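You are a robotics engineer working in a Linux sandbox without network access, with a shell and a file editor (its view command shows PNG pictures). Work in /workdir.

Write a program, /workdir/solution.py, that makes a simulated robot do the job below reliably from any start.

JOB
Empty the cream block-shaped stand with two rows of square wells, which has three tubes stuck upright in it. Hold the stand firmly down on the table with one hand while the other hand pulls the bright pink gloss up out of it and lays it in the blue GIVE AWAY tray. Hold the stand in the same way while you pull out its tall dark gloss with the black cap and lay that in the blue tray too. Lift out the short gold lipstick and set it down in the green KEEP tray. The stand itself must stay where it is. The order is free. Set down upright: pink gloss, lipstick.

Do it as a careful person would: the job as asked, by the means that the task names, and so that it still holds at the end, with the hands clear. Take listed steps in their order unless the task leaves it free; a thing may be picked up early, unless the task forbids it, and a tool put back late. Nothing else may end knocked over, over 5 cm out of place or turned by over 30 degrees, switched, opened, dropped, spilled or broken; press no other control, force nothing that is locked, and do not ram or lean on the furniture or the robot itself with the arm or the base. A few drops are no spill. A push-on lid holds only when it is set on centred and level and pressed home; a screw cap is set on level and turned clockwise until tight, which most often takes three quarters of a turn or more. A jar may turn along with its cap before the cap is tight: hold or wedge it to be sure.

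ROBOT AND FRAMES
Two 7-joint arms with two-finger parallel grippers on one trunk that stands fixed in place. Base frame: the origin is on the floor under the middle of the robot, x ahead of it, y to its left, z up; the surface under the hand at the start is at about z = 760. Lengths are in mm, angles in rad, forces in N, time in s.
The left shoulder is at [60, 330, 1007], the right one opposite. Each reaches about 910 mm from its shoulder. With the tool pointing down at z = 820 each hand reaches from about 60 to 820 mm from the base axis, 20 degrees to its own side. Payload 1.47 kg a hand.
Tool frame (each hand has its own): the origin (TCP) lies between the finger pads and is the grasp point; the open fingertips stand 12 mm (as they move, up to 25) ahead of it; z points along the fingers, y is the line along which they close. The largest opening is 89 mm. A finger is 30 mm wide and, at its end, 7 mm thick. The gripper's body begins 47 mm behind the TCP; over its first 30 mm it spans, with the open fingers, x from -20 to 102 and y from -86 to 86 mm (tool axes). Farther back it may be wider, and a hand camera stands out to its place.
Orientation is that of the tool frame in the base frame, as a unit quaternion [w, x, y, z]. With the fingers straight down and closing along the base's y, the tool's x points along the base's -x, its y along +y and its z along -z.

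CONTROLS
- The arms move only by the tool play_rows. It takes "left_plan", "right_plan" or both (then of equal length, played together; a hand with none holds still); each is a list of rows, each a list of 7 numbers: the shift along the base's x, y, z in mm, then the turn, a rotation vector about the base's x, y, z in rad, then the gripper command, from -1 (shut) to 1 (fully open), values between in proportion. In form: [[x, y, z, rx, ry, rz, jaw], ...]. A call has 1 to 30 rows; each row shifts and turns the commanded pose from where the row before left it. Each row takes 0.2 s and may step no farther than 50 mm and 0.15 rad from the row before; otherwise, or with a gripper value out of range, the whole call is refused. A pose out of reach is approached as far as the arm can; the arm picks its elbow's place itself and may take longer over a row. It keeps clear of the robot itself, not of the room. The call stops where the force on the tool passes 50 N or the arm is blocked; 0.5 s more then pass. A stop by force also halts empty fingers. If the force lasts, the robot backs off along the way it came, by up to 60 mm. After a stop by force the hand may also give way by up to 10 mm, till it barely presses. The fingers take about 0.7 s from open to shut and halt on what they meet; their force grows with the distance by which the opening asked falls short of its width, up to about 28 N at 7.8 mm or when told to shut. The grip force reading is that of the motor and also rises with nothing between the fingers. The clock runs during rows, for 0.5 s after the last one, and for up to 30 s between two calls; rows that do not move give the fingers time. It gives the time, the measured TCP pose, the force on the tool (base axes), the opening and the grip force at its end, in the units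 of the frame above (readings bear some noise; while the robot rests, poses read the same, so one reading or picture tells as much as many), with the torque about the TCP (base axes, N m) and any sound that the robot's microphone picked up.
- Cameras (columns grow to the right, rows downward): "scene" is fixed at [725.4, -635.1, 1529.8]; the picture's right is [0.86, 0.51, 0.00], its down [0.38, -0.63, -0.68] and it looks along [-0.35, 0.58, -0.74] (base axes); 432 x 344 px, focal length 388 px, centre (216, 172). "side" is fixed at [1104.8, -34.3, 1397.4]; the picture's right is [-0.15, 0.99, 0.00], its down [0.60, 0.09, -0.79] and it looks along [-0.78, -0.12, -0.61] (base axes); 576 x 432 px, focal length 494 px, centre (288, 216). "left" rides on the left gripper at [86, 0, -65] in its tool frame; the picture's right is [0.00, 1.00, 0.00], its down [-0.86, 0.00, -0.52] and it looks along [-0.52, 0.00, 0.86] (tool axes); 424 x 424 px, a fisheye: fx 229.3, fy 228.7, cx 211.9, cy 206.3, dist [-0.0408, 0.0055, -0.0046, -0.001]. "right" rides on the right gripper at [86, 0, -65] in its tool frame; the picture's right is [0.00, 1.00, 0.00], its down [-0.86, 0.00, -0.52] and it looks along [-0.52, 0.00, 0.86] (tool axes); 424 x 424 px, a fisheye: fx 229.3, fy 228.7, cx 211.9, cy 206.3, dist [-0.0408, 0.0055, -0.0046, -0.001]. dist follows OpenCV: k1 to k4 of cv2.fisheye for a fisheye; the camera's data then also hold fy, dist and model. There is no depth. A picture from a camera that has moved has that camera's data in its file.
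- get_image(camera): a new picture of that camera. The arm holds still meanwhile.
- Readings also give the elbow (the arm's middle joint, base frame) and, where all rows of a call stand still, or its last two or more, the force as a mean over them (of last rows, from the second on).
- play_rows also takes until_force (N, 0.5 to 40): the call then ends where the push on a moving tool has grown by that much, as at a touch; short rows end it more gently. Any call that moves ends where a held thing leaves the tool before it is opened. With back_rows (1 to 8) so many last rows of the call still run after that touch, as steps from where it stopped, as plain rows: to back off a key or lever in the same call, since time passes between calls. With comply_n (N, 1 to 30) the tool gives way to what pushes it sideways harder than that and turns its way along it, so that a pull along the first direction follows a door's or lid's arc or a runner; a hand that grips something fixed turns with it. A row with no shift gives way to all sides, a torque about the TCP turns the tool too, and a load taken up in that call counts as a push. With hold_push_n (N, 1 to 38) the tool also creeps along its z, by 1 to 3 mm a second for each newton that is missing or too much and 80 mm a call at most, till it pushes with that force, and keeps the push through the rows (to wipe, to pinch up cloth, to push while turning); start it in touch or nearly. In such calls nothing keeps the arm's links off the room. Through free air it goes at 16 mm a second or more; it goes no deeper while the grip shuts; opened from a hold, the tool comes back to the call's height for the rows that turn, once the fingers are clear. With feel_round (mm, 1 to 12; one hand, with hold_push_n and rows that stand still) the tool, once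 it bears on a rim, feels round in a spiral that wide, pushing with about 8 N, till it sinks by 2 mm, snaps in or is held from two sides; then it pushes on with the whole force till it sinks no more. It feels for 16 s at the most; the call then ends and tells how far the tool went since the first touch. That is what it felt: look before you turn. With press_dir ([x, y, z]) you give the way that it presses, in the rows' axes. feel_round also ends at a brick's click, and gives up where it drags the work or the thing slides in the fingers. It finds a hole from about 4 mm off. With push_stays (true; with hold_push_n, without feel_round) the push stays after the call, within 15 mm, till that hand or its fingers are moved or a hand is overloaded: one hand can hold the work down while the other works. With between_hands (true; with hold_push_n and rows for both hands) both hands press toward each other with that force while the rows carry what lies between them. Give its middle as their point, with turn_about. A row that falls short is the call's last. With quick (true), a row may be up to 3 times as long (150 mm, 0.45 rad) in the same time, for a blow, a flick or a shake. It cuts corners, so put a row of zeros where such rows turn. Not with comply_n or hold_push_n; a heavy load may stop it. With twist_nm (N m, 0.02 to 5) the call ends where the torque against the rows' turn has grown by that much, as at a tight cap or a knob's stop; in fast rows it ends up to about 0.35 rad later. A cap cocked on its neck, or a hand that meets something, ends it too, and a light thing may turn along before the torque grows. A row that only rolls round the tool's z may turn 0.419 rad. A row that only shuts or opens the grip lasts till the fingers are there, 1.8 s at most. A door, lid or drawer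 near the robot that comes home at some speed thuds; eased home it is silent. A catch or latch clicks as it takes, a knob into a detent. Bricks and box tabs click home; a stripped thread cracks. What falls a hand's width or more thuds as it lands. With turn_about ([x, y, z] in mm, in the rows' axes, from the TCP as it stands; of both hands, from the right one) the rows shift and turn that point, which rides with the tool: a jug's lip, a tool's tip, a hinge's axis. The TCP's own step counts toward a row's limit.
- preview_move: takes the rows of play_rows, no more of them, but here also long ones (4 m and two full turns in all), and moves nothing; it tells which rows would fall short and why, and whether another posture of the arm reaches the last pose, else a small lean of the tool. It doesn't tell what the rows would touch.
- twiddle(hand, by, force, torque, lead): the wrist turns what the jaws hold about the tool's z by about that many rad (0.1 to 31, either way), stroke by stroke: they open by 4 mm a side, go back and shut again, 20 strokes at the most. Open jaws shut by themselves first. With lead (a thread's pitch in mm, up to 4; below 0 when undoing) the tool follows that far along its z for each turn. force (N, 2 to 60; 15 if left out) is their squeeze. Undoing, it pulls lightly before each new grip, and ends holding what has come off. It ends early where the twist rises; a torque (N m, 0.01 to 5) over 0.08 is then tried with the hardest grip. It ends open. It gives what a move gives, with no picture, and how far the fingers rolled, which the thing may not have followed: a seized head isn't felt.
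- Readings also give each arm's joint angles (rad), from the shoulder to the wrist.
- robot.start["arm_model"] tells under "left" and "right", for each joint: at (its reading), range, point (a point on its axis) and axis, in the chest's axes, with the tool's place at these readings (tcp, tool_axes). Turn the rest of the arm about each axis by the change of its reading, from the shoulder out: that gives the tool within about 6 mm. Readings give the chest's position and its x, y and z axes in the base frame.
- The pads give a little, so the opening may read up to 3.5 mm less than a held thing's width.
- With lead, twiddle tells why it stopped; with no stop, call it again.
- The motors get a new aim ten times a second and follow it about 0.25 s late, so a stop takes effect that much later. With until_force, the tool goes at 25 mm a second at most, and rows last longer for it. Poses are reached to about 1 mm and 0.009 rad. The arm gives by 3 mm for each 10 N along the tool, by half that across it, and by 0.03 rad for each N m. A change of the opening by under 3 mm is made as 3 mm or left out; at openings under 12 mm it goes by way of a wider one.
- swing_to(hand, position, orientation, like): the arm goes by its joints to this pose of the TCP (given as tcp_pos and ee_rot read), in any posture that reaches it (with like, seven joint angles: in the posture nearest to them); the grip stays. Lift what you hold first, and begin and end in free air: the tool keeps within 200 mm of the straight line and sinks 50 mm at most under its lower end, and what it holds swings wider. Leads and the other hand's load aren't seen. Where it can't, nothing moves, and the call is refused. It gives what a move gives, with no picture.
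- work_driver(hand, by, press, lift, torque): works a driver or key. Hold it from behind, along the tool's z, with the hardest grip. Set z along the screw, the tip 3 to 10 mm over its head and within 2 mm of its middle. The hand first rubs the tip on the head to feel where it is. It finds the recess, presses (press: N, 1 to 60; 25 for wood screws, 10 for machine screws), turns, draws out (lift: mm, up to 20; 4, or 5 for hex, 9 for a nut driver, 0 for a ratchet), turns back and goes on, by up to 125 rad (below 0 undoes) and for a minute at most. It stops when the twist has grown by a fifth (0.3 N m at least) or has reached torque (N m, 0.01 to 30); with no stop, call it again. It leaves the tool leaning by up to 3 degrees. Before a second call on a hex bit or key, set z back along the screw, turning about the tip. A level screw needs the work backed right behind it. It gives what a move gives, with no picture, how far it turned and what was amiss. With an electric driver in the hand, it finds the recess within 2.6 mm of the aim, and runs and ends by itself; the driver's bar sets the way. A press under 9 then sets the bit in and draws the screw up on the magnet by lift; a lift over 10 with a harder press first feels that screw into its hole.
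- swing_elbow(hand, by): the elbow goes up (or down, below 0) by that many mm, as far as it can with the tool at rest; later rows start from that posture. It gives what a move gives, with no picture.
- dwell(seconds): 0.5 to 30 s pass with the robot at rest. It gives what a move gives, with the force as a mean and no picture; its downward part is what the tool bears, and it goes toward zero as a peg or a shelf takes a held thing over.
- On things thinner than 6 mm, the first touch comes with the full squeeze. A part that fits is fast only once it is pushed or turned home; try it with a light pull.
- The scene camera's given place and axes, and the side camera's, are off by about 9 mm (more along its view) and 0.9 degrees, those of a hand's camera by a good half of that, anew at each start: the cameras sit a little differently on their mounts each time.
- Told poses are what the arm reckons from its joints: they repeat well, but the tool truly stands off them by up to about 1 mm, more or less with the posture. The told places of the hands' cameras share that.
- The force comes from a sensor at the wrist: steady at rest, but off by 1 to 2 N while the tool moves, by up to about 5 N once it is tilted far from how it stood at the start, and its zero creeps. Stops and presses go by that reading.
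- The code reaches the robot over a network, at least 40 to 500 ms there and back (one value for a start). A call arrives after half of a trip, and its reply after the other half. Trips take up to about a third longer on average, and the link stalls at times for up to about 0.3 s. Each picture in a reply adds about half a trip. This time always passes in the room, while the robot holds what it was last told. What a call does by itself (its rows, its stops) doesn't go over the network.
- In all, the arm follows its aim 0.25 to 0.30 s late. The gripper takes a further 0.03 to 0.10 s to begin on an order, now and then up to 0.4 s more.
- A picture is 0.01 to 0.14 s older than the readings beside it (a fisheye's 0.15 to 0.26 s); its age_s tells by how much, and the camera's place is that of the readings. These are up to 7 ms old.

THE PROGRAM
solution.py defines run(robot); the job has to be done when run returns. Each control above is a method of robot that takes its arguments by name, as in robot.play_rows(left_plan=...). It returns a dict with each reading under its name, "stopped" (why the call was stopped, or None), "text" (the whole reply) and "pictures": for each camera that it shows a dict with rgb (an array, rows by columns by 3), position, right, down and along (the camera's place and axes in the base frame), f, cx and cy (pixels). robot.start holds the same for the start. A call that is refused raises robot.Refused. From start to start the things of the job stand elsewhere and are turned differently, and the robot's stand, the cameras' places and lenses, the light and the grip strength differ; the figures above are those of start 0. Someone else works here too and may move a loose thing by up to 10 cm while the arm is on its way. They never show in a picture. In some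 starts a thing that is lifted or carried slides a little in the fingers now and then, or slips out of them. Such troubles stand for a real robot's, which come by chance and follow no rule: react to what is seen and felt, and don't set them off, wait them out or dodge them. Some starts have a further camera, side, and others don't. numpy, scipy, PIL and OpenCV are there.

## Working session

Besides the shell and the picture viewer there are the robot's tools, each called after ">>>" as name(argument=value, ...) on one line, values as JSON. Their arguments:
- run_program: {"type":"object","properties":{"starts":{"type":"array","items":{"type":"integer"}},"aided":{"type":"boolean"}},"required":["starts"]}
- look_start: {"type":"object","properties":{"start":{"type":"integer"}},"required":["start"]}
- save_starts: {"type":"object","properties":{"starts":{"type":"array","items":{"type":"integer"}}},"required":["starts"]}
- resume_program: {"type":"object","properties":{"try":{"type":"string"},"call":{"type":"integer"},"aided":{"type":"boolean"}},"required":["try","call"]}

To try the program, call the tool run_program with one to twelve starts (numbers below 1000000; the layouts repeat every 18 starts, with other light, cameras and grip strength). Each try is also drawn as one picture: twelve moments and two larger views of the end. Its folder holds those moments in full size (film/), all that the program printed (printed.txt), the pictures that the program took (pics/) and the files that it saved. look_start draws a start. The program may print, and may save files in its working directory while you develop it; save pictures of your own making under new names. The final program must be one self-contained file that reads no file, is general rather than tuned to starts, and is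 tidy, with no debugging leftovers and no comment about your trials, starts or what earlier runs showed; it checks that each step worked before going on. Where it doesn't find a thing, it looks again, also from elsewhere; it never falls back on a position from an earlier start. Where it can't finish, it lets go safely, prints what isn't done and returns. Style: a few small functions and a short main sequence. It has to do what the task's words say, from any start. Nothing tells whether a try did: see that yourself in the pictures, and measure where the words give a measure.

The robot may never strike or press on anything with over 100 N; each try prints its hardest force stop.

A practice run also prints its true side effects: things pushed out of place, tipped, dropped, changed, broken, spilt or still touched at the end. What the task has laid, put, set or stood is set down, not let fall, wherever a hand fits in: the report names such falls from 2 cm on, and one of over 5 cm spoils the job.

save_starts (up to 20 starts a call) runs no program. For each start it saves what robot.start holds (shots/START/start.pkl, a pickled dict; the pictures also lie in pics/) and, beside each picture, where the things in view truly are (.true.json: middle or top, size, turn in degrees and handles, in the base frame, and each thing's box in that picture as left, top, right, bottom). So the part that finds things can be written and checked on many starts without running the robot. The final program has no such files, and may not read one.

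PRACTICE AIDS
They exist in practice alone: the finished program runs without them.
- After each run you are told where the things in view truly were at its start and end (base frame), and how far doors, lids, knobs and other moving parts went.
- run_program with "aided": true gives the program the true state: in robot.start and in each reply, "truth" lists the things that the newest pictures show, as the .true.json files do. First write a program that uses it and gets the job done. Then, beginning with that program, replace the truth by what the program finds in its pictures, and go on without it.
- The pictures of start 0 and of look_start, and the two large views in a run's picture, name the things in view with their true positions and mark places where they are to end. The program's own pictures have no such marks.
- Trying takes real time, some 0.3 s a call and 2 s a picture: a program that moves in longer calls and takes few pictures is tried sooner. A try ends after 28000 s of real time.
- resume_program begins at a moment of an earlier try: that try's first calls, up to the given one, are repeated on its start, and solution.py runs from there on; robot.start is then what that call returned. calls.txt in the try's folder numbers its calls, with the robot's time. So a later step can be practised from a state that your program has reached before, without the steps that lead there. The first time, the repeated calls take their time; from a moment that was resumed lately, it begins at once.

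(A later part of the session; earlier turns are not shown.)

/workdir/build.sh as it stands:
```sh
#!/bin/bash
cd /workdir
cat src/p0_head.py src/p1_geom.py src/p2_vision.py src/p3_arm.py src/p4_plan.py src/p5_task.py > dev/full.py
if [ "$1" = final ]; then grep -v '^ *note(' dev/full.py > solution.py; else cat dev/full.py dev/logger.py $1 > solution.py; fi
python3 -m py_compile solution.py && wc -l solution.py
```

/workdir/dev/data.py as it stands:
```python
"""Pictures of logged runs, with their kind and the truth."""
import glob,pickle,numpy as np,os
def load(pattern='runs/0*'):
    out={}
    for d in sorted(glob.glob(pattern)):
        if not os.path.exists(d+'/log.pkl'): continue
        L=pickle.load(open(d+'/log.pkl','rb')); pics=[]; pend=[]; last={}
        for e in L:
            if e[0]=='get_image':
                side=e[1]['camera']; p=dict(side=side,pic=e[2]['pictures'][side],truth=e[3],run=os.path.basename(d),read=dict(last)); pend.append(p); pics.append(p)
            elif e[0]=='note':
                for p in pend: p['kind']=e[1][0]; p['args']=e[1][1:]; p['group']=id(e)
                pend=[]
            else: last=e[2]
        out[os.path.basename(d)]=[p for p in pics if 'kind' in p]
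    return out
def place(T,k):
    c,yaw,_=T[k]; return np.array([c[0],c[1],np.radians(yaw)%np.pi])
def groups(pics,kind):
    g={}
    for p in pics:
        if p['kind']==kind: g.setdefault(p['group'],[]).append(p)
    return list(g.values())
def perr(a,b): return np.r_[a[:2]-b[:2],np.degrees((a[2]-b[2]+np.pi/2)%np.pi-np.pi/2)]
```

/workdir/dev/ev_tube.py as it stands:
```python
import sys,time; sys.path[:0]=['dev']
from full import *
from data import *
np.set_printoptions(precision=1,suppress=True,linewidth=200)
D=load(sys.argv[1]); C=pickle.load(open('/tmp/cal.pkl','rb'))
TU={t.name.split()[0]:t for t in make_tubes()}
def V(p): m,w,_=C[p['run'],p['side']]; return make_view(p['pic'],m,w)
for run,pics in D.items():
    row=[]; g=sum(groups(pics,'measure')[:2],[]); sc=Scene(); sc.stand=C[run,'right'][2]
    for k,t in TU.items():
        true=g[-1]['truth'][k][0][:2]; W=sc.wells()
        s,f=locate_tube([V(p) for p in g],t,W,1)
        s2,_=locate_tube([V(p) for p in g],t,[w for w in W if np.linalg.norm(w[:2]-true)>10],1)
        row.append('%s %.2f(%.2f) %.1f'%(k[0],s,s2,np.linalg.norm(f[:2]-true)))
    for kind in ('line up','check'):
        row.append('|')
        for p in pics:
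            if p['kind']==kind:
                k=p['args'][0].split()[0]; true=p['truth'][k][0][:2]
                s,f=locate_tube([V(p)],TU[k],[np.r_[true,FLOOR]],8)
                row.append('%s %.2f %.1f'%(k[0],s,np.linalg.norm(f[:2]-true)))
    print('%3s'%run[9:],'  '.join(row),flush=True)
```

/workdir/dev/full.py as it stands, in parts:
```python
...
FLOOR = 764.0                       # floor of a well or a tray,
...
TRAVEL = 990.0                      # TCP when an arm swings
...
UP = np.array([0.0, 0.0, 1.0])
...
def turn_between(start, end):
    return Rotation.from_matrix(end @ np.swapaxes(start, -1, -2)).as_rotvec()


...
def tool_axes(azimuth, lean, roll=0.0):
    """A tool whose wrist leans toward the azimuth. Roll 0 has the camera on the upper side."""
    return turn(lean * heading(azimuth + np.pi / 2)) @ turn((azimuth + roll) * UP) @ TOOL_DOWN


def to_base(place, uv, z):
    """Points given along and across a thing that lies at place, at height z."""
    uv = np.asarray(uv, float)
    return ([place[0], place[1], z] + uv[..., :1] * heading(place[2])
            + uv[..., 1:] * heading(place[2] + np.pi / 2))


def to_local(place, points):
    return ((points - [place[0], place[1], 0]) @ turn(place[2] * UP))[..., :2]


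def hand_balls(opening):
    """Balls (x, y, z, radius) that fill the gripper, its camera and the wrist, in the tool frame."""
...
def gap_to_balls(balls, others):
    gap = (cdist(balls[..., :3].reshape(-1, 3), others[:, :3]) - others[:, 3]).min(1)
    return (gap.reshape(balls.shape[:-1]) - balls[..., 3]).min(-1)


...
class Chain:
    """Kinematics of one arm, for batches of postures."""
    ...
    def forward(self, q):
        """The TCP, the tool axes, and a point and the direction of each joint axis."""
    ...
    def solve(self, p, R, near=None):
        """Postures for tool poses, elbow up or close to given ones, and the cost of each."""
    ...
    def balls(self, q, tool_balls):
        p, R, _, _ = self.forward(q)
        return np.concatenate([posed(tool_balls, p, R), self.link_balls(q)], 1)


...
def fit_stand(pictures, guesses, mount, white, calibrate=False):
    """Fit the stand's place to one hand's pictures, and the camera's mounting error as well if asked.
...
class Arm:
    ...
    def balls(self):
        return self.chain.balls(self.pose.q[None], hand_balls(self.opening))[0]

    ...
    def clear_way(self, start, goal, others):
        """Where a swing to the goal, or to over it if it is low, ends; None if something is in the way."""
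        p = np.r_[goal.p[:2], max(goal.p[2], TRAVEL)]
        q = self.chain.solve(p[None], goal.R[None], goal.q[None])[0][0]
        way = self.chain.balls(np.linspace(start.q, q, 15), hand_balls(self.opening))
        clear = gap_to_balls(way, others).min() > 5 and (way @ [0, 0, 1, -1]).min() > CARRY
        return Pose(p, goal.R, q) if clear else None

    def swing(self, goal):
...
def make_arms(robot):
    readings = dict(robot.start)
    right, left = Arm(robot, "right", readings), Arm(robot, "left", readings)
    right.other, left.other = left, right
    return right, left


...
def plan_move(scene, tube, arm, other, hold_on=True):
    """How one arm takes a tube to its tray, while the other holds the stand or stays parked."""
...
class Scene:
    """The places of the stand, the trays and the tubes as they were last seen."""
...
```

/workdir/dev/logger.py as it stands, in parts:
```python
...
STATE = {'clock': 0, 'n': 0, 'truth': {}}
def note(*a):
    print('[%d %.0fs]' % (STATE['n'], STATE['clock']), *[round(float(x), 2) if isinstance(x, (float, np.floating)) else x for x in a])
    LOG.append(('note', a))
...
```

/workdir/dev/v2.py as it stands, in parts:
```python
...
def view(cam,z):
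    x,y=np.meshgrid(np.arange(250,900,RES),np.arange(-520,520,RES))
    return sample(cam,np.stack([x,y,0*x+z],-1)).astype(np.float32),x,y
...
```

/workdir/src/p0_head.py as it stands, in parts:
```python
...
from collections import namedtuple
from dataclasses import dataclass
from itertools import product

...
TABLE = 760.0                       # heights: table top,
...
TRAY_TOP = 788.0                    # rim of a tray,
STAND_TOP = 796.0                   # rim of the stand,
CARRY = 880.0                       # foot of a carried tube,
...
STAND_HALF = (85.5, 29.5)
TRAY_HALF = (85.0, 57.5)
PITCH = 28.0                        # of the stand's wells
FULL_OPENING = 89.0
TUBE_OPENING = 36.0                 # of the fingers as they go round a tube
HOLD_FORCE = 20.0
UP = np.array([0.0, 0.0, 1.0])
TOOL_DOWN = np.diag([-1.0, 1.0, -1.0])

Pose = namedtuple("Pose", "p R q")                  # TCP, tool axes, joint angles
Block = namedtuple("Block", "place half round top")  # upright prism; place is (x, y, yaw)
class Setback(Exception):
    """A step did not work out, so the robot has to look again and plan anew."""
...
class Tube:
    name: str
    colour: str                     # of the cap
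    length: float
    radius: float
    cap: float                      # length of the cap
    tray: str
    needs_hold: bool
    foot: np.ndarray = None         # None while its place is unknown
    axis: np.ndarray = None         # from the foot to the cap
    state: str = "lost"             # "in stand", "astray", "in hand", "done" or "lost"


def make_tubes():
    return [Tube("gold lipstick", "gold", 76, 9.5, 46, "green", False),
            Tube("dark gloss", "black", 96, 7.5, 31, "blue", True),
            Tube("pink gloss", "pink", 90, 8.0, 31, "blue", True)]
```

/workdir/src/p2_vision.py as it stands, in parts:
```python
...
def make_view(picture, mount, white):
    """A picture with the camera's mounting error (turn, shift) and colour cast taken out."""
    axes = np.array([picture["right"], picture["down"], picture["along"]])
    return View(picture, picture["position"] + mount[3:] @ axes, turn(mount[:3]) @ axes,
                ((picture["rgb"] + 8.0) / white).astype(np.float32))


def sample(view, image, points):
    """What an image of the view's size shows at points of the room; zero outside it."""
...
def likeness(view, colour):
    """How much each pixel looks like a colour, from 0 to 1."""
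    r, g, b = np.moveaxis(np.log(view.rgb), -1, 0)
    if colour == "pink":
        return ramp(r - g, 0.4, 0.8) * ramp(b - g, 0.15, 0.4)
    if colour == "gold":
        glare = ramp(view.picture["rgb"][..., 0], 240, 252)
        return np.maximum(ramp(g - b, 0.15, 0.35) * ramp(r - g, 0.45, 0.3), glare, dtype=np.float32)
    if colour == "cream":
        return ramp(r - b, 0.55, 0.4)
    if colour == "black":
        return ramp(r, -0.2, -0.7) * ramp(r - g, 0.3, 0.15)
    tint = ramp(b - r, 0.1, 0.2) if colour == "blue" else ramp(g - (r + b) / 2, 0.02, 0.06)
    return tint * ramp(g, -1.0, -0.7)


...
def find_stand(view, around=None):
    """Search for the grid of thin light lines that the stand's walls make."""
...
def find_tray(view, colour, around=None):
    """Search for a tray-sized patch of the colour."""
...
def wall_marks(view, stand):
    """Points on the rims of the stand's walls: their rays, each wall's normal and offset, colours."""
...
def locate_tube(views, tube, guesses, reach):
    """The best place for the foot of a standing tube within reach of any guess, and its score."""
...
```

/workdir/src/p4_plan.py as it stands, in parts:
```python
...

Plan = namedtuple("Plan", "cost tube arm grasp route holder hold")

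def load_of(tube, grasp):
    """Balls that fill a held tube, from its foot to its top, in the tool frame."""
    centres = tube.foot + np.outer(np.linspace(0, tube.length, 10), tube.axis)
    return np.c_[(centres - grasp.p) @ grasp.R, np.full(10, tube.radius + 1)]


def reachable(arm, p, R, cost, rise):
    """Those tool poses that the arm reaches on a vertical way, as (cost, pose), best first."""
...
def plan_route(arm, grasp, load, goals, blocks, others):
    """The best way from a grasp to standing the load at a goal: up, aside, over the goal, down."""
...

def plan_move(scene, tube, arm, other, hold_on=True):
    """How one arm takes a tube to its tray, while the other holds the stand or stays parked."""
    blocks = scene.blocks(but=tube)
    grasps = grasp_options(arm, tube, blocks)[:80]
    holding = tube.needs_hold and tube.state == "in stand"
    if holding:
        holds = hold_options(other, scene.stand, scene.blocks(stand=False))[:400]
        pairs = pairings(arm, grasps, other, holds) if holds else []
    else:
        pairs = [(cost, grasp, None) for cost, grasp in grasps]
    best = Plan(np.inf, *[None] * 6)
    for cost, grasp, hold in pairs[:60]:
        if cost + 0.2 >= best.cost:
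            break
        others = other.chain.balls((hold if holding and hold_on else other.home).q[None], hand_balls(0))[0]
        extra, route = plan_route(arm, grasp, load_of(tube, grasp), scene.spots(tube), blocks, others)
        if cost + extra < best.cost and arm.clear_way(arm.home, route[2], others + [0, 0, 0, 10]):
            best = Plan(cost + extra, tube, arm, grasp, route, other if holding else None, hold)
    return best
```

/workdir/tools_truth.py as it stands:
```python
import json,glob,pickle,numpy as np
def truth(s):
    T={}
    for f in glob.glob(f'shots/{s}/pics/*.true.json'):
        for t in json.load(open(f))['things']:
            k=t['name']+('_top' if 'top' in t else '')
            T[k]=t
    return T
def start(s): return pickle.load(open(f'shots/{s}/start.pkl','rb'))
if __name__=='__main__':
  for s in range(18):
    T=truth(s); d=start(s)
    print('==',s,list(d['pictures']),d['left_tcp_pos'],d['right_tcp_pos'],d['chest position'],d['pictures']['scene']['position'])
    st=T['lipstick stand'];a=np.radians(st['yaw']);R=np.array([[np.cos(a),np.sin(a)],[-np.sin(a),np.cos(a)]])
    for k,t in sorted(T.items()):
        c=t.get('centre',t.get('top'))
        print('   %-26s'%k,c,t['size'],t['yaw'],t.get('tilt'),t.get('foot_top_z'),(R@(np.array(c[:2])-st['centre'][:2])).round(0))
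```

```bash
cd /workdir && sed -i 's/glare = ramp(view.picture\["rgb"\]\[..., 0\], 240, 252)/glare = ramp(view.picture["rgb"][..., 1], 235.0, 250.0)/' src/p2_vision.py && ./build.sh dev/truthy.py; export OMP_NUM_THREADS=1; 
cat > dev/ev_tray.py <<'EOF'
import sys,time; sys.path[:0]=['dev']
from full import *
from data import *
np.set_printoptions(precision=0,suppress=True,linewidth=200)
D=load(sys.argv[1]); C=pickle.load(open('/tmp/cal.pkl','rb'))
def V(p): m,w,_=C[p['run'],p['side']]; return make_view(p['pic'],m,w)
for run,pics in D.items():
    row=[]; g=groups(pics,'wide stand')[0]
    for col in ('blue','green'):
        for p in g:
            s,pl=find_tray(V(p),col); e=perr(pl,place(g[-1]['truth'],col)); row.append('%s %.2f/%3.0f/%2.0f'%(col[0],s,np.hypot(*e[:2]),abs(e[2])))
    row.append('|')
    for p in pics:
        if p['kind']=='tray look':
            col=p['args'][0]; t=place(p['truth'],col); s,pl=find_tray(V(p),col,t); e=perr(pl,t); row.append('%s %.2f/%2.0f/%2.0f'%(col[0],s,np.hypot(*e[:2]),abs(e[2])))
    print('%3s'%run[9:],'  '.join(row),flush=True)
EOF
python3 dev/ev_tray.py 'runs/0[01][089]*' > /tmp/a.txt & python3 dev/ev_tube.py 'runs/0[01][089]*'; wait; cat /tmp/a.txt
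```

```text
882 solution.py
  2 g 0.65(0.06) 0.5  d 0.95(0.45) 0.8  p 0.80(0.03) 0.5  |  g 0.38 8.1  |  g 0.51 6.4
  3 g 0.53(0.06) 2.0  d 0.76(0.42) 2.1  p 0.84(0.01) 1.7  |  g 0.69 3.5  |  g 0.80 2.7
  4 g 0.64(0.08) 0.6  d 0.86(0.53) 0.9  p 0.80(0.02) 1.1  |  g 0.69 0.5  |  g 0.74 0.7
  5 g 0.41(0.05) 0.8  d 0.86(0.53) 0.9  p 0.93(0.03) 1.1  |  |
  6 g 0.47(0.05) 1.0  d 0.86(0.48) 1.0  p 0.75(0.03) 1.0  |  |
  7 g 0.41(0.04) 0.7  d 0.84(0.44) 1.2  p 0.92(0.04) 1.7  |  g 0.66 0.7  |  g 0.71 0.7
 10 g 0.57(0.03) 0.7  d 0.83(0.54) 1.1  p 0.89(0.05) 1.2  |  g 0.64 1.6  d 1.00 2.3  |  g 0.55 1.4  d 1.00 2.1
 11 g 0.68(0.03) 0.7  d 0.80(0.55) 0.2  p 0.98(0.07) 0.8  |  g 0.83 0.7  d 0.85 1.9  p 0.90 1.0  |  g 0.91 0.5  d 1.00 1.3  p 0.81 0.5
 12 g 0.41(0.06) 0.9  d 0.80(0.53) 1.9  p 0.98(0.04) 1.4  |  g 0.75 1.5  d 0.91 1.3  p 1.00 0.5  |  g 0.80 0.7  d 1.00 2.6  p 1.00 0.9
 13 g 0.64(0.07) 0.7  d 0.87(0.52) 1.0  p 0.82(0.02) 0.3  |  g 0.35 0.7  d 0.82 2.6  p 1.00 2.2  |  g 0.38 7.0  d 1.00 1.0  p 1.00 1.3
  8 g 0.65(0.05) 0.7  d 0.81(0.46) 0.3  p 0.84(0.06) 0.7  |  g 0.45 4.4  d 0.94 1.0  |  g 0.87 0.5  d 1.00 2.1
  9 g 0.65(0.04) 1.6  d 0.86(0.51) 1.1  p 0.99(0.06) 1.0  |  g 0.70 2.1  d 0.93 1.2  p 1.00 1.6  |  g 0.80 1.4  d 1.00 4.2  p 0.97 0.0
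 14 g 0.64(0.06) 1.0  d 0.85(0.53) 0.8  p 0.88(0.03) 0.7  |  g 0.93 2.2  p 0.98 1.0  |  g 0.85 1.4  p 0.93 1.0
 15 g 0.52(0.04) 1.1  d 0.89(0.41) 0.9  p 0.73(0.09) 1.5  |  g 0.53 1.1  d 0.99 3.0  p 1.00 1.7  |  g 0.82 2.0  d 0.99 3.0  p 0.97 0.7
 16 g 0.58(0.07) 0.7  d 0.89(0.55) 1.0  p 0.84(0.01) 0.2  |  p 1.00 1.6  g 0.71 1.8  d 0.91 1.4  |  p 1.00 0.6  g 0.67 1.0  d 1.00 1.8
 17 g 0.59(0.04) 1.0  d 0.87(0.54) 0.7  p 0.80(0.02) 0.8  |  g 0.49 0.3  d 0.74 3.2  p 1.00 1.9  |  g 0.79 1.1  d 1.00 0.1  p 1.00 2.1
 18 g 0.56(0.09) 0.9  d 0.92(0.49) 1.7  p 0.86(0.02) 0.7  |  g 0.53 4.8  d 0.91 2.5  p 1.00 2.7  |  g 0.48 8.3  d 0.97 0.6  p 1.00 1.5
 19 g 0.56(0.05) 0.6  d 0.92(0.45) 2.1  p 0.80(0.01) 1.8  |  g 0.64 2.0  d 0.73 1.0  p 1.00 2.4  |  g 0.57 1.4  d 0.97 0.7  p 1.00 1.2
 20 g 0.60(0.03) 0.6  d 0.95(0.45) 0.4  p 0.83(0.01) 0.9  |  g 0.39 7.6  d 0.99 6.5  p 1.00 0.0  |  g 0.55 5.1  d 1.00 1.1  p 1.00 0.2
 21 g 0.46(0.06) 1.3  d 0.76(0.41) 1.4  p 0.91(0.03) 0.5  |  g 0.72 1.4  d 0.90 3.2  p 1.00 0.8  |  g 0.72 2.2  d 1.00 2.5  p 1.00 1.7
  2 b 0.79/  4/ 2  b 0.26/  5/ 2  g 0.80/  5/ 3  g 0.57/  9/ 3  |  g 0.63/ 6/ 3
  3 b 0.78/  5/ 1  b 0.70/ 11/ 4  g 0.83/  4/ 3  g 0.58/  6/ 3  |  g 0.69/ 2/ 0
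  4 b 0.84/  4/ 0  b 0.59/  6/ 0  g 0.82/  6/ 3  g 0.37/  4/ 3  |  g 0.61/ 2/ 0
  5 b 0.76/  1/ 2  b 0.75/ 14/ 2  g 0.79/  6/ 3  g 0.54/  8/ 3  |
  6 b 0.87/  4/ 0  b 0.81/ 10/ 0  g 0.72/  8/ 3  g 0.58/  5/ 0  |
  7 b 0.80/  4/ 1  b 0.81/ 11/ 1  g 0.84/  5/ 3  g 0.47/  5/ 3  |  g 0.71/ 4/ 3
 10 b 0.66/  2/ 2  b 0.81/  9/ 2  g 0.83/  4/ 3  g 0.54/ 11/ 3  |  g 0.56/ 3/ 3  b 0.63/ 2/ 4
 11 b 0.86/  4/ 1  b 0.75/ 15/ 1  g 0.81/  6/ 1  g 0.58/  4/ 2  |  g 0.61/ 4/ 2  b 0.69/ 3/ 1  b 0.26/26/17
 12 b 0.84/  3/ 2  b 0.82/ 12/ 1  g 0.82/  4/ 3  g 0.56/  4/ 0  |  g 0.73/ 2/ 3  b 0.72/ 4/ 2  b 0.71/ 4/ 2
 13 b 0.81/  4/ 0  b 0.60/ 10/ 0  g 0.83/  4/ 3  g 0.48/  6/ 0  |  g 0.70/ 4/ 3  b 0.63/ 0/ 3  b 0.70/ 9/ 0
  8 b 0.75/  1/ 2  b 0.58/  8/ 1  g 0.79/  6/ 1  g 0.73/  6/ 1  |  g 0.59/ 2/ 1  b 0.66/ 4/ 2
  9 b 0.76/  4/ 2  b 0.59/ 14/ 2  g 0.81/  3/ 1  g 0.59/  3/ 1  |  g 0.68/ 3/ 1  b 0.54/ 6/ 1  b 0.63/ 4/ 2
 14 b 0.88/  3/ 1  b 0.71/ 13/ 2  g 0.82/  5/ 3  g 0.54/ 14/ 3  |  g 0.65/ 4/ 0  b 0.60/ 6/ 2
 15 b 0.62/  2/ 0  b 0.74/ 16/ 0  g 0.84/  4/ 3  g 0.45/  7/ 3  |  g 0.74/ 2/ 3  b 0.76/ 6/ 0  b 0.73/ 6/ 0
 16 b 0.78/  3/ 1  b 0.80/  8/ 2  g 0.82/  5/ 3  g 0.48/  4/ 3  |  b 0.67/ 6/ 5  g 0.71/ 2/ 3  b 0.53/ 3/ 1
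 17 b 0.75/  4/ 1  b 0.57/ 13/ 1  g 0.85/  4/ 0  g 0.66/ 10/ 0  |  g 0.67/ 4/ 3  b 0.59/ 6/ 2  b 0.67/ 8/ 1
 18 b 0.64/  6/ 0  b 0.67/ 15/ 3  g 0.83/  2/ 3  g 0.54/  9/ 3  |  g 0.61/ 3/ 6  b 0.57/14/ 0  b 0.71/ 8/ 0
 19 b 0.81/  1/ 0  b 0.66/ 11/ 0  g 0.82/  4/ 3  g 0.51/  7/ 3  |  g 0.65/ 4/ 3  b 0.56/ 2/ 0  b 0.50/ 4/ 3
 20 b 0.83/  6/ 1  b 0.32/  6/ 2  g 0.81/  4/ 3  g 0.52/  8/ 3  |  g 0.68/ 6/ 3  b 0.49/ 9/ 2  b 0.77/ 8/ 1
 21 b 0.86/  4/ 1  b 0.64/ 13/ 4  g 0.83/  2/ 3  g 0.47/  7/ 0  |  g 0.73/ 3/ 3  b 0.67/ 6/ 1  b 0.69/ 4/ 1
```

```bash
cd /workdir && cat > dev/ev_refit.py <<'EOF'
import sys,time; sys.path[:0]=['dev']
from full import *
from data import *
np.set_printoptions(precision=1,suppress=True,linewidth=200)
D=load(sys.argv[1]); C=pickle.load(open('/tmp/cal.pkl','rb'))
for run,pics in D.items():
    row=[]
    for p in pics:
        if p['kind'] in ('hold look','line up'):
            m,w,_=C[p['run'],p['side']]; t=place(p['truth'],'stand')
            st,_,ag=fit_stand([p['pic']],[t+[2,-2,0.02]],m,w); e=perr(st,t)
            row.append('%s %.2f/%.1f/%.1f'%(p['kind'][0],ag,np.hypot(*e[:2]),abs(e[2])))
    if row: print('%3s'%run[9:],'  '.join(row[:7]),flush=True)
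EOF
export OMP_NUM_THREADS=1; python3 dev/ev_refit.py 'runs/0[01][09]*' &
cat > dev/plantest.py <<'EOF'
import sys,time; sys.path[:0]=['.','dev']
from tools_truth import truth,start
from full import *
np.set_printoptions(precision=2,suppress=True,linewidth=170)
class Rb:
    def __init__(s,d): s.start=d
def desc(P):
    z=P.R[:,2]; return 'lean %2.0f az %4.0f camz %4.1f q%s'%(np.degrees(np.arccos(-z[2].clip(-1,1))),np.degrees(np.arctan2(-z[1],-z[0])),P.R[2,0],P.q.round(1))
def setup(n):
    d=start(n);T=truth(n);arms=make_arms(Rb(d));s=Scene()
    pl=lambda t:np.array([*t.get('centre',t.get('top'))[:2],np.radians(t['yaw'])])
    s.stand=pl(T['lipstick stand']); s.trays={'blue':pl(T['give away tray_top']),'green':pl(T['keep tray_top'])}
    for t,w in zip(s.tubes,[(-70,-14),(-70,14),(70,14)]): t.foot=to_base(s.stand,w,FLOOR); t.axis=UP; t.state='in stand'
    return arms,s
EOF
python3 - <<'EOF'
import sys; sys.path[:0]=['/workdir/dev']
from plantest import *
arms,s=setup(14); s.stand=np.array([671,109,np.radians(-59)])
g,d,p=s.tubes; g.state=p.state='done'; g.foot=np.array([715,-122,764.]); p.foot=np.array([564,-190,764.]); d.foot=to_base(s.stand,(-70,14),FLOOR)
t0=time.time(); b=plan_move(s,d,*arms); print(b.cost,time.time()-t0,desc(b.grasp),'|',desc(b.hold))
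A=arms[1]; pp=np.r_[b.hold.p[:2],TRAVEL]; q,c=A.chain.solve(pp[None],b.hold.R[None],b.hold.q[None]); print(q,c,A.home.q)
way=A.chain.balls(np.linspace(A.home.q,q[0],15),hand_balls(0)); print((way@[0,0,1,-1]).min(1), gap_to_balls(way,arms[0].chain.balls(arms[0].home.q[None],hand_balls(0))[0]))
EOF
wait
```

```text
 10 l 0.91/1.2/0.4  h 0.88/0.8/0.4  l 0.50/1.1/0.5  h 1.00/1.3/0.1  h 1.00/1.6/0.3  h 1.00/0.8/0.4
 11 l 0.88/1.0/0.5  h 0.69/1.9/0.2  l 0.62/1.2/0.8  h 0.97/0.4/0.5  l 0.25/0.7/0.3
 12 l 0.91/1.0/0.5  h 0.94/2.6/0.2  l 0.69/2.8/0.1  h 1.00/1.8/0.1  l 0.78/1.3/0.2
 13 l 0.94/0.4/0.4  h 0.62/1.4/0.7  l 0.72/0.3/0.1  h 1.00/1.4/0.3  l 0.75/1.1/0.3
  8 l 0.94/0.7/0.1  h 1.00/1.5/0.0  l 0.78/0.6/0.2  h 1.00/1.6/0.4  h 1.00/0.8/0.4  h 1.00/1.2/0.2
  9 l 0.91/0.7/0.6  h 1.00/1.1/0.8  l 0.66/0.8/0.4  h 0.94/0.7/0.6  l 0.56/1.9/0.9
 14 l 0.91/1.0/0.6  h 0.94/0.6/0.0  l 0.72/1.2/0.3  h 1.00/1.0/0.1
 15 l 0.91/1.8/0.3  h 1.00/1.1/0.3  l 0.78/2.2/0.2  h 1.00/0.3/0.1  l 0.66/1.2/0.1
 16 h 0.97/0.7/0.2  l 0.66/0.9/0.1  l 0.94/0.3/0.1  h 0.97/0.1/0.1  l 0.59/0.9/0.1
 17 l 0.94/0.7/0.1  h 0.66/1.1/0.0  l 0.75/1.1/0.1  h 1.00/1.0/0.5  h 1.00/1.1/0.5  l 0.81/0.5/0.6
 18 l 0.94/0.9/0.2  h 0.56/1.1/0.1  l 0.84/0.4/0.2  h 1.00/0.6/0.4  l 0.78/0.6/0.0
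 19 l 0.94/1.1/0.1  h 1.00/0.7/0.0  l 0.81/1.2/0.1  h 0.97/1.0/0.1  l 0.78/1.5/0.3
3.874452258268023 2.580432653427124 lean 30 az -165 camz  0.5 q[ 0.8  0.9 -0.1  1.2 -0.3  0.6  0.7] | lean 62 az -160 camz  0.0 q[ 1.6  1.3 -1.1  2.   0.3  0.   2.8]
[[ 1.68  0.99 -1.39  1.98  0.15  0.22  2.58]] [0.01] [-0.35 -0.65 -0.    2.29 -0.    1.5  -0.35]
[937.1  937.1  937.1  937.1  937.1  914.5  884.64 858.5  839.07 829.48 832.   848.01 877.75 920.16 937.1 ] [396.43 427.6  452.04 466.66 474.04 474.1  466.79 452.42 431.16 402.47 369.18 333.1  296.56 262.56 229.57]
 20 l 0.94/0.2/0.1  h 0.97/0.6/0.0  l 0.81/0.3/0.2  h 1.00/0.2/0.2  h 1.00/0.2/0.2  l 0.81/0.4/0.3
 21 l 0.94/0.4/0.0  h 0.62/1.0/0.5  l 0.66/0.9/0.3  h 0.97/1.4/0.2  l 0.75/1.2/0.1
```

```bash
cd /workdir && cat > src/p3_arm.py <<'EOF'
# ---------------------------------------------------------------- arms

class Arm:
    """One arm with its gripper and camera. Both arms share the newest readings."""

    def __init__(self, robot, side, readings):
        self.robot, self.side, self.readings = robot, side, readings
        self.chain = Chain(robot.start, side)
        self.outward = 1 if side == "left" else -1
        self.other = None
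        self.opening = FULL_OPENING
        self.pressing = None                # direction of a press on the stand
        self.tube, self.load = None, None   # what it carries
        self.mount, self.white, self.calibrated = np.zeros(6), np.full(3, 200.0), False
        p, R = np.array([[330.0, 430 * self.outward, 1080]]), tool_axes(np.pi, 0)[None]
        self.home = Pose(p[0], R[0], self.chain.solve(p, R)[0][0])

    def read(self, name):
        return np.array(self.readings[f"{self.side}_{name}"])

    @property
    def pose(self):
        return Pose(self.read("tcp_pos"), Rotation.from_quat(np.roll(self.read("ee_rot"), -1)).as_matrix(),
                    self.read("joint angles"))

    def balls(self, pose=None):
        return self.chain.balls((pose or self.pose).q[None], hand_balls(self.opening))[0]

    def play(self, rows, **options):
        """Play rows of shifts and turns, let the arm settle, and tell why it was stopped, if it was."""
        rows = [[*map(float, row), 2 * self.opening / FULL_OPENING - 1] for row in [*rows, *np.zeros((2, 6))]]
        for first in range(0, len(rows), 30):
            self.readings.update(self.robot.play_rows(**{f"{self.side}_plan": rows[first:first + 30]}, **options))
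            if self.readings["stopped"]:
                break
        return self.readings["stopped"]

    def line(self, p, R=None, step=40):
        now = self.pose
        shift, spin = p - now.p, np.zeros(3) if R is None else turn_between(now.R, R)
        count = int(max(np.linalg.norm(shift) / step, np.linalg.norm(spin) / 0.12)) + 1
        return [np.r_[shift, spin] / count] * count

    def move(self, p, R=None, step=40, **options):
        """Go straight to a pose; it is a setback to be stopped or to fall short."""
        stopped = self.play(self.line(p, R, step), **options)
        if stopped or np.linalg.norm(self.pose.p - p) > 6:
            raise Setback(f"the {self.side} hand did not get where it should ({stopped or 'out of reach'})")

    def touch_down(self, lowest, force):
        """Sink slowly until something bears the tool, and tell whether anything did."""
        return bool(self.play(self.line(np.r_[self.pose.p[:2], lowest], step=1.5), until_force=force))

    def grip(self, opening):
        if opening != self.opening:
            self.opening = opening
            self.play([np.zeros(6)])

    def press(self):
        """Press down and keep pressing. The arm yields away from its shoulder, so it aims a little inward."""
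        inward = (self.chain.points[0] - self.pose.p) * [1, 1, 0]
        self.pressing = 0.35 * inward / np.linalg.norm(inward) - UP
        self.play(np.zeros((4, 6)), hold_push_n=HOLD_FORCE, press_dir=self.pressing.tolist(), push_stays=True)

    def rise(self):
        """Back out of a press the way it came, and go straight up to where the arm may swing."""
        if self.pressing is not None:
            self.play([np.r_[-7 * self.pressing, 0, 0, 0]] * 4)
            self.pressing = None
        if self.pose.p[2] < TRAVEL - 5:
            self.play(self.line(np.r_[self.pose.p[:2], TRAVEL], step=25))

    def at_least(self, pose, height):
        p = np.r_[pose.p[:2], max(pose.p[2], height)]
        return Pose(p, pose.R, self.chain.solve(p[None], pose.R[None], pose.q[None])[0][0])

    def find_way(self, start, goal, others):
        """Poses to swing through, up to the goal or to over it if it is low; none if no way is clear."""
        end = self.at_least(goal, TRAVEL)
        q = (start.q + end.q) / 2
        p, R, _, _ = self.chain.forward(q[None])
        for stops in ([end], [self.at_least(Pose(p[0], R[0], q), TRAVEL + 60), end], [self.home, end]):
            q = np.array([pose.q for pose in [start, *stops]])
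            balls = self.chain.balls(np.linspace(q[:-1], q[1:], 15).reshape(-1, 7), hand_balls(self.opening))
            if gap_to_balls(balls, others).min() > 5 and (balls @ [0, 0, 1, -1]).min() > CARRY + 30:
                return stops
        return []

    def travel(self, goal):
        """Go to a pose from anywhere."""
        self.rise()
        stops = self.find_way(self.pose, goal, self.other.balls())
        for stop in stops:
            self.readings.update(self.robot.swing_to(
                hand=self.side, position=stop.p.tolist(), like=stop.q.tolist(),
                orientation=np.roll(Rotation.from_matrix(stop.R).as_quat(), 1).tolist()))
            if self.readings["stopped"]:
                break
        if not stops or self.readings["stopped"]:
            raise Setback(f"the {self.side} arm found no clear way")
        if goal.p[2] < TRAVEL:
            self.move(goal.p, goal.R)

    def park(self):
        if np.linalg.norm(self.pose.p - self.home.p) > 5:
            self.travel(self.home)

    def look(self):
        self.readings.update(self.robot.dwell(seconds=0.5))
        picture = self.robot.get_image(camera=self.side)["pictures"][self.side]
        return make_view(picture, self.mount, self.white)

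    def look_at(self, target, viewpoints, least_lean=0.0):
        """Take a picture for each viewpoint in reach: a roll, and where the target is in the tool frame."""
        self.other.park()
        azimuth = np.arctan2(*(self.chain.points[0] - target)[1::-1])
        leans, views = np.arange(least_lean, 1.1, 0.15), []
        for roll, in_tool in viewpoints:
            R = np.array([tool_axes(azimuth, lean, roll) for lean in leans])
            p = target - R @ np.array(in_tool, float)
            p[:, 2] = np.maximum(p[:, 2], CARRY + 70)
            for _, pose in reachable(self, p, R, leans ** 2, 40)[:1]:
                self.travel(pose)
                views.append(self.look())
        return views


def make_arms(robot):
    readings = dict(robot.start)
    right, left = Arm(robot, "right", readings), Arm(robot, "left", readings)
    right.other, left.other = left, right
    return right, left


def park_both(arms):
    """Park the arms. One that holds the stand goes last, unless it is in the other's way."""
    first, second = sorted(arms, key=lambda arm: (arm.pressing is not None, arm.outward * arm.pose.p[1]))
    with suppress(Setback):
        first.park()
    second.park()
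    first.park()


EOF
python3 - <<'EOF'
s=open('/workdir/src/p0_head.py').read()
s=s.replace("from dataclasses import","from contextlib import suppress\nfrom dataclasses import")
s=s.replace("HOLD_FORCE = 20.0\n","HOLD_FORCE = 20.0\nATTEMPTS = 10\n")
s=s.replace("""    needs_hold: bool
""","""    needs_hold: bool
    least_score: float              # with which it counts as seen
""")
s=s.replace('"green", False)','"green", False, 0.22)').replace('31, "blue", True),\n            Tube("pink','31, "blue", True, 0.64),\n            Tube("pink').replace('31, "blue", True)]','31, "blue", True, 0.4)]')
s=s.replace("""    state: str = "lost" ""","""    tries: int = 0
    state: str = "lost" """)
open('/workdir/src/p0_head.py','w').write(s)
s=open('/workdir/src/p4_plan.py').read()
s=s.replace("""        others = other.chain.balls((hold if holding and hold_on else other.home).q[None], hand_balls(0))[0]
""","""        others = other.chain.balls((hold if holding and hold_on else other.home).q[None], hand_balls(0))[0]
""")
s=s.replace("""        if cost + extra < best.cost and arm.clear_way(arm.home, route[2], others + [0, 0, 0, 10]):
            best = Plan(cost + extra, tube, arm, grasp, route, other if holding else None, hold)
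""","""        if (cost + extra < best.cost and arm.find_way(arm.home, route[2], others + [0, 0, 0, 10])
                and (not holding or other.find_way(other.home, hold, arm.balls(arm.home)))):
            best = Plan(cost + extra, tube, arm, grasp, route, hold, hold_on)
""")
s=s.replace('"cost tube arm grasp route holder hold"','"cost tube arm grasp route hold hold_on"')
s=s.replace("def plan_move(scene, tube, arm, other, hold_on=True):","def plan_move(scene, tube, arm, hold_on):")
s=s.replace("    blocks = scene.blocks(but=tube)\n    grasps","    other, blocks = arm.other, scene.blocks(but=tube)\n    grasps")
open('/workdir/src/p4_plan.py','w').write(s)
EOF
cat > src/p5_task.py <<'EOF'
# ---------------------------------------------------------------- what lies where

WIDE_VIEW = [(0.0, (-25, 0, 310))]
CLOSE_VIEWS = [(-1.7, (30, 0, 160)), (0.0, (-10, 0, 200)), (1.7, (60, 0, 160))]
WIDE_TARGETS = [(540, -200), (540, 170), (430, -380), (430, 360), (680, -20), (420, 10)]


class Scene:
    """The places of the stand, the trays and the tubes as they were last seen."""

    def __init__(self):
        self.stand, self.trays, self.tubes = None, {}, make_tubes()

    def having(self, *states):
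        return [tube for tube in self.tubes if tube.state in states]

    def blocks(self, but=None, stand=True):
        blocks = [Block(self.stand, STAND_HALF, 0, STAND_TOP)] if stand else []
        blocks += [Block(place, TRAY_HALF, 0, TRAY_TOP) for place in self.trays.values()]
        return blocks + [Block((*t.foot[:2], 0), (0, 0), t.radius, t.foot[2] + t.length)
                         for t in self.having("in stand", "astray", "done") if t is not but]

    def wells(self):
        return to_base(self.stand, PITCH * np.array(list(product(np.arange(-2.5, 3), (-0.5, 0.5)))), FLOOR)

    def spots(self, tube):
        """Free places for a tube in its tray."""
        spots = to_base(self.trays[tube.tray], [(-42, 0), (42, 0)] if tube.tray == "blue" else [(0, 0)], FLOOR)
        return [spot for spot in spots if all(np.linalg.norm(spot - t.foot) > 40 for t in self.having("done"))]

    def shift_stand(self, place):
        for tube in self.having("in stand"):
            tube.foot = to_base(place, to_local(self.stand, tube.foot), tube.foot[2])
        self.stand = place

    def shift_tray(self, colour, place):
        old = self.trays.get(colour, place)
        self.trays[colour] = place = alike(place, old)
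        for tube in self.having("done"):
            if tube.tray == colour and np.linalg.norm(place[:2] - old[:2]) > 15:
                tube.foot = to_base(place, to_local(old, tube.foot), tube.foot[2])


def alike(place, old):
    """The same place with its yaw, which is known only up to half a turn, nearest to the old one."""
    return np.r_[place[:2], old[2] + (place[2] - old[2] + np.pi / 2) % np.pi - np.pi / 2]


def search_wide(arms, pictures, what, find):
    """Find a thing in the overview pictures, and add more of them until it shows well."""
    for x, y in WIDE_TARGETS:
        if (x, y) not in pictures:
            pictures[x, y] = arms[y > 0].look_at(np.array([x, y, TABLE]), WIDE_VIEW, least_lean=0.3)
        if (x, y) == WIDE_TARGETS[0]:
            continue
        found = [find(make_view(view.picture, arms[y > 0].mount, arms[y > 0].white))
                 for (_, y), views in pictures.items() for view in views]
        score, place = max(found, key=lambda pair: pair[0], default=(0, None))
        note("wide " + what, score, place)
        if score > 0.5:
            return place
    if score > 0.35:
        return place
    raise Setback(f"the {what} is nowhere to be seen")


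def measure_stand(arm, rough):
    """Look at the stand from three sides to learn its place and how the hand's camera sits and tints."""
    views = arm.look_at(np.r_[rough[:2], STAND_TOP], CLOSE_VIEWS)
    found = [find_stand(view, rough) for view in views]
    if len(views) < 2:
        return rough, []
    if min(score for score, _ in found) < 0.3:
        raise Setback("the stand is not where it was seen")
    pictures = [view.picture for view in views]
    stand, mount, agreeing = fit_stand(pictures, [alike(place, rough) for _, place in found],
                                       arm.mount, arm.white, calibrate=not arm.calibrated)
    note("measure", arm.side, stand, mount * [1000, 1000, 1000, 1, 1, 1], agreeing)
    if agreeing < 0.6:
        raise Setback("the pictures of the stand do not agree")
    views = [make_view(picture, mount, 1.0) for picture in pictures]
    rims = np.vstack([sample(view, view.rgb, wall_marks(view, stand)[3]) for view in views])
    arm.mount, arm.white, arm.calibrated = mount, np.percentile(rims, 70, axis=0), True
    return stand, [make_view(picture, arm.mount, arm.white) for picture in pictures]


def find_stray(arms, scene, tube):
    if tube.foot is None:
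        raise Setback(f"the {tube.name} is nowhere to be seen")
    views = arms[int(tube.foot[1] > 0)].look_at(np.r_[tube.foot[:2], STAND_TOP], CLOSE_VIEWS)
    score, foot = locate_tube(views, tube, [tube.foot], 12)
    note("stray", tube.name, score, foot)
    tube.state = "done" if score > tube.least_score else "lost"
    if tube.state == "lost":
        raise Setback(f"the {tube.name} is nowhere to be seen")


def survey(arms, scene):
    """Find the stand, the trays and every tube that is not in a hand."""
    park_both(arms)
    pictures = {}
    stand, views = search_wide(arms, pictures, "stand", find_stand), []
    for arm in arms[::-1]:
        stand, close = measure_stand(arm, stand)
        views += close
    scene.stand = stand
    for colour in ("blue", "green"):
        scene.shift_tray(colour, search_wide(arms, pictures, f"{colour} tray", partial(find_tray, colour=colour)))
    for tube in scene.having("in stand", "astray", "done", "lost"):
        score, foot = locate_tube(views, tube, scene.wells(), 1)
        note("well", tube.name, score, foot)
        if score > tube.least_score:
            tube.foot, tube.axis, tube.state = min(scene.wells(), key=lambda w: np.linalg.norm(w - foot)), UP, "in stand"
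        else:
            find_stray(arms, scene, tube)
    park_both(arms)


# ---------------------------------------------------------------- the steps

def choose_move(arms, scene):
    """The best next move. The stand is let go before the gloss is down only if nothing else works."""
    for hold_on in (True, False):
        best = Plan(np.inf, *[None] * 6)
        for arm, tube in product(arms, scene.having("astray", "in stand")):
            best = min(best, plan_move(scene, tube, arm, hold_on), key=lambda plan: plan.cost)
            if best.cost < 0.6:
                break
        if np.isfinite(best.cost):
            return best
    raise Setback("no tube can be reached safely")


def recheck_stand(arm, scene):
    """Look whether the stand is still in its place, and take note of a slight shift."""
    place, _, agreeing = fit_stand([arm.look().picture], [scene.stand], arm.mount, arm.white)
    note("recheck", arm.side, agreeing, place - scene.stand)
    if agreeing < 0.2 or np.any(abs(place - scene.stand) > [6, 6, 0.07]):
        raise Setback("the stand has been moved")
    scene.shift_stand(place)


def hold_stand(arm, hold, scene):
    """Press the shut fingertips down on the stand's inner walls, and leave them pressing."""
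    planned = scene.stand
    arm.grip(0)
    arm.travel(hold._replace(p=hold.p + 100 * UP))
    recheck_stand(arm, scene)
    p = to_base(scene.stand, to_local(planned, hold.p), hold.p[2])
    arm.move(p + 9 * UP, hold.R, step=5, until_force=5)
    if not arm.touch_down(p[2] - 7, 4):
        raise Setback("the stand is not under the holding hand")
    arm.press()
    note("hold", arm.read("force"), arm.pose.p - p)


def check_hold(arm):
    if arm.read("force")[2] < 0.6 * HOLD_FORCE:
        raise Setback("the stand is not held down")


def check_grip(arm, tube):
    """Take note of whether the tube is between the fingers; it is a setback if not."""
    if abs(arm.read("gripper_width") - 2 * tube.radius) < 3.5:
        arm.tube, tube.state = tube, "in hand"
    else:
        if arm.tube:
            tube.foot = np.r_[arm.pose.p[:2], FLOOR]
        arm.tube, tube.state = None, "lost"
        arm.grip(TUBE_OPENING)
        raise Setback(f"the {tube.name} is not between the fingers")


def take_tube(plan, scene):
    """Come down the planned route to the tube, line up on it, shut the fingers and pull it up."""
    arm, tube, grasp = plan.arm, plan.tube, plan.grasp
    lifted, aside, over, _ = plan.route
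    planned = tube.foot
    if plan.hold:
        hold_stand(arm.other, plan.hold, scene)
    arm.grip(TUBE_OPENING)
    arm.travel(over)
    for stop in (aside, lifted):
        arm.move(stop.p, stop.R)
    arm.move(grasp.p + 65 * UP, grasp.R)
    recheck_stand(arm, scene)
    p = grasp.p + tube.foot - planned
    arm.move(p + 55 * UP, grasp.R)
    arm.move(p, grasp.R, step=5, until_force=5)
    if plan.hold:
        check_hold(arm.other)
    arm.load = load_of(tube, grasp._replace(p=p))
    arm.grip(0)
    note("grip", arm.read("gripper_width"), arm.read("force"), arm.other.read("force"))
    check_grip(arm, tube)
    arm.move(np.r_[p[:2], lifted.p[2]], step=12)
    check_grip(arm, tube)
    if not plan.hold_on:
        arm.other.park()


def route_from_here(arm, scene):
    """A route to the tray for the tube in the hand, if need be with the other arm out of the way."""
    for _ in range(2):
        _, route = plan_route(arm, arm.pose, arm.load, scene.spots(arm.tube), scene.blocks(), arm.other.balls())
        if route:
            return route
        arm.other.park()
    raise Setback(f"there is no way to the {arm.tube.tray} tray")


def carry_to_tray(arm, route, scene):
    """Carry the tube to over its tray, follow the tray if it has been moved, and give the pose to end in."""
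    tube = arm.tube
    for _ in range(3):
        for stop in route[:3]:
            arm.move(stop.p, stop.R, step=25)
        check_grip(arm, tube)
        old = scene.trays[tube.tray]
        score, place = find_tray(arm.look(), tube.tray, old)
        note("tray look", tube.tray, score, alike(place, old) - old)
        if score < 0.15:
            break
        if np.all(abs(alike(place, old) - old) < ([15, 15, 0.2] if score > 0.45 else [35, 35, 0.4])):
            return route[3]
        if score < 0.45:
            break
        scene.shift_tray(tube.tray, place)
        route = route_from_here(arm, scene)
    raise Setback(f"the {tube.tray} tray is not where it was")


def set_down(arm, down):
    """Lower the tube until it stands, let go, and look whether it stays standing."""
    tube = arm.tube
    arm.move(down.p + 30 * UP, down.R, step=5, until_force=4)
    touched = arm.touch_down(down.p[2] - 8, 3)
    check_grip(arm, tube)
    note("set down", touched, arm.pose.p - down.p, arm.other.read("force"))
    if not touched:
        raise Setback(f"the {tube.name} did not meet the floor of the tray")
    tube.foot = np.r_[(arm.pose.p + arm.pose.R @ arm.load[0, :3])[:2], FLOOR]
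    arm.grip(TUBE_OPENING)
    arm.tube, tube.axis, tube.state = None, UP, "lost"
    arm.move(down.p + 75 * UP, step=15)
    score, foot = locate_tube([arm.look()], tube, [tube.foot], 6)
    note("check", tube.name, score, foot - tube.foot)
    if score < tube.least_score:
        raise Setback(f"the {tube.name} is not seen standing in the tray")
    tube.state = "done"


def move_tubes(arms, scene):
    for arm in arms:
        if arm.tube:
            set_down(arm, carry_to_tray(arm, route_from_here(arm, scene), scene))
            park_both(arms)
    while scene.having("in stand", "astray"):
        plan = choose_move(arms, scene)
        note("plan", plan.tube.name, plan.arm.side, plan.cost, plan.hold_on)
        take_tube(plan, scene)
        set_down(plan.arm, carry_to_tray(plan.arm, plan.route, scene))
        park_both(arms)


def run(robot):
    arms, scene = make_arms(robot), Scene()
    for _ in range(ATTEMPTS):
        try:
            survey(arms, scene)
            if len(scene.having("done")) == len(scene.tubes):
                print("Done: the stand is empty and all three tubes are in their trays.")
                return
            move_tubes(arms, scene)
        except (Setback, robot.Refused) as setback:
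            print(f"Setback: {setback}")
    print("Not done")
EOF
sed -i 's/^from itertools import product/from functools import partial\nfrom itertools import product/; s/ATTEMPTS = 10/ATTEMPTS = 4/' src/p0_head.py
python3 - <<'EOF'
s=open('/workdir/dev/logger.py').read()
s=s.replace("def note(*a):\n    print(","SHOW = ('plan', 'stray')\ndef note(*a):\n    if a[0] in SHOW: print(")
open('/workdir/dev/logger.py','w').write(s)
EOF
cat > dev/notes.py <<'EOF'
import sys,pickle,glob,numpy as np
np.set_printoptions(precision=2,suppress=True,linewidth=200)
keys=sys.argv[2:]
for d in sorted(glob.glob('runs/'+sys.argv[1])):
    n=0; out=[]
    for e in pickle.load(open(d+'/log.pkl','rb')):
        if e[0]!='note': n+=1
        elif not keys or any(e[1][0].startswith(k) for k in keys): out.append('[%d] '%n+' '.join(str(round(float(x),2)) if isinstance(x,(float,np.floating)) else str(x) for x in e[1]))
    print(d[5:],*out,sep='\n  ' if not keys else ' ')
EOF
./build.sh
```

```text
969 solution.py
```

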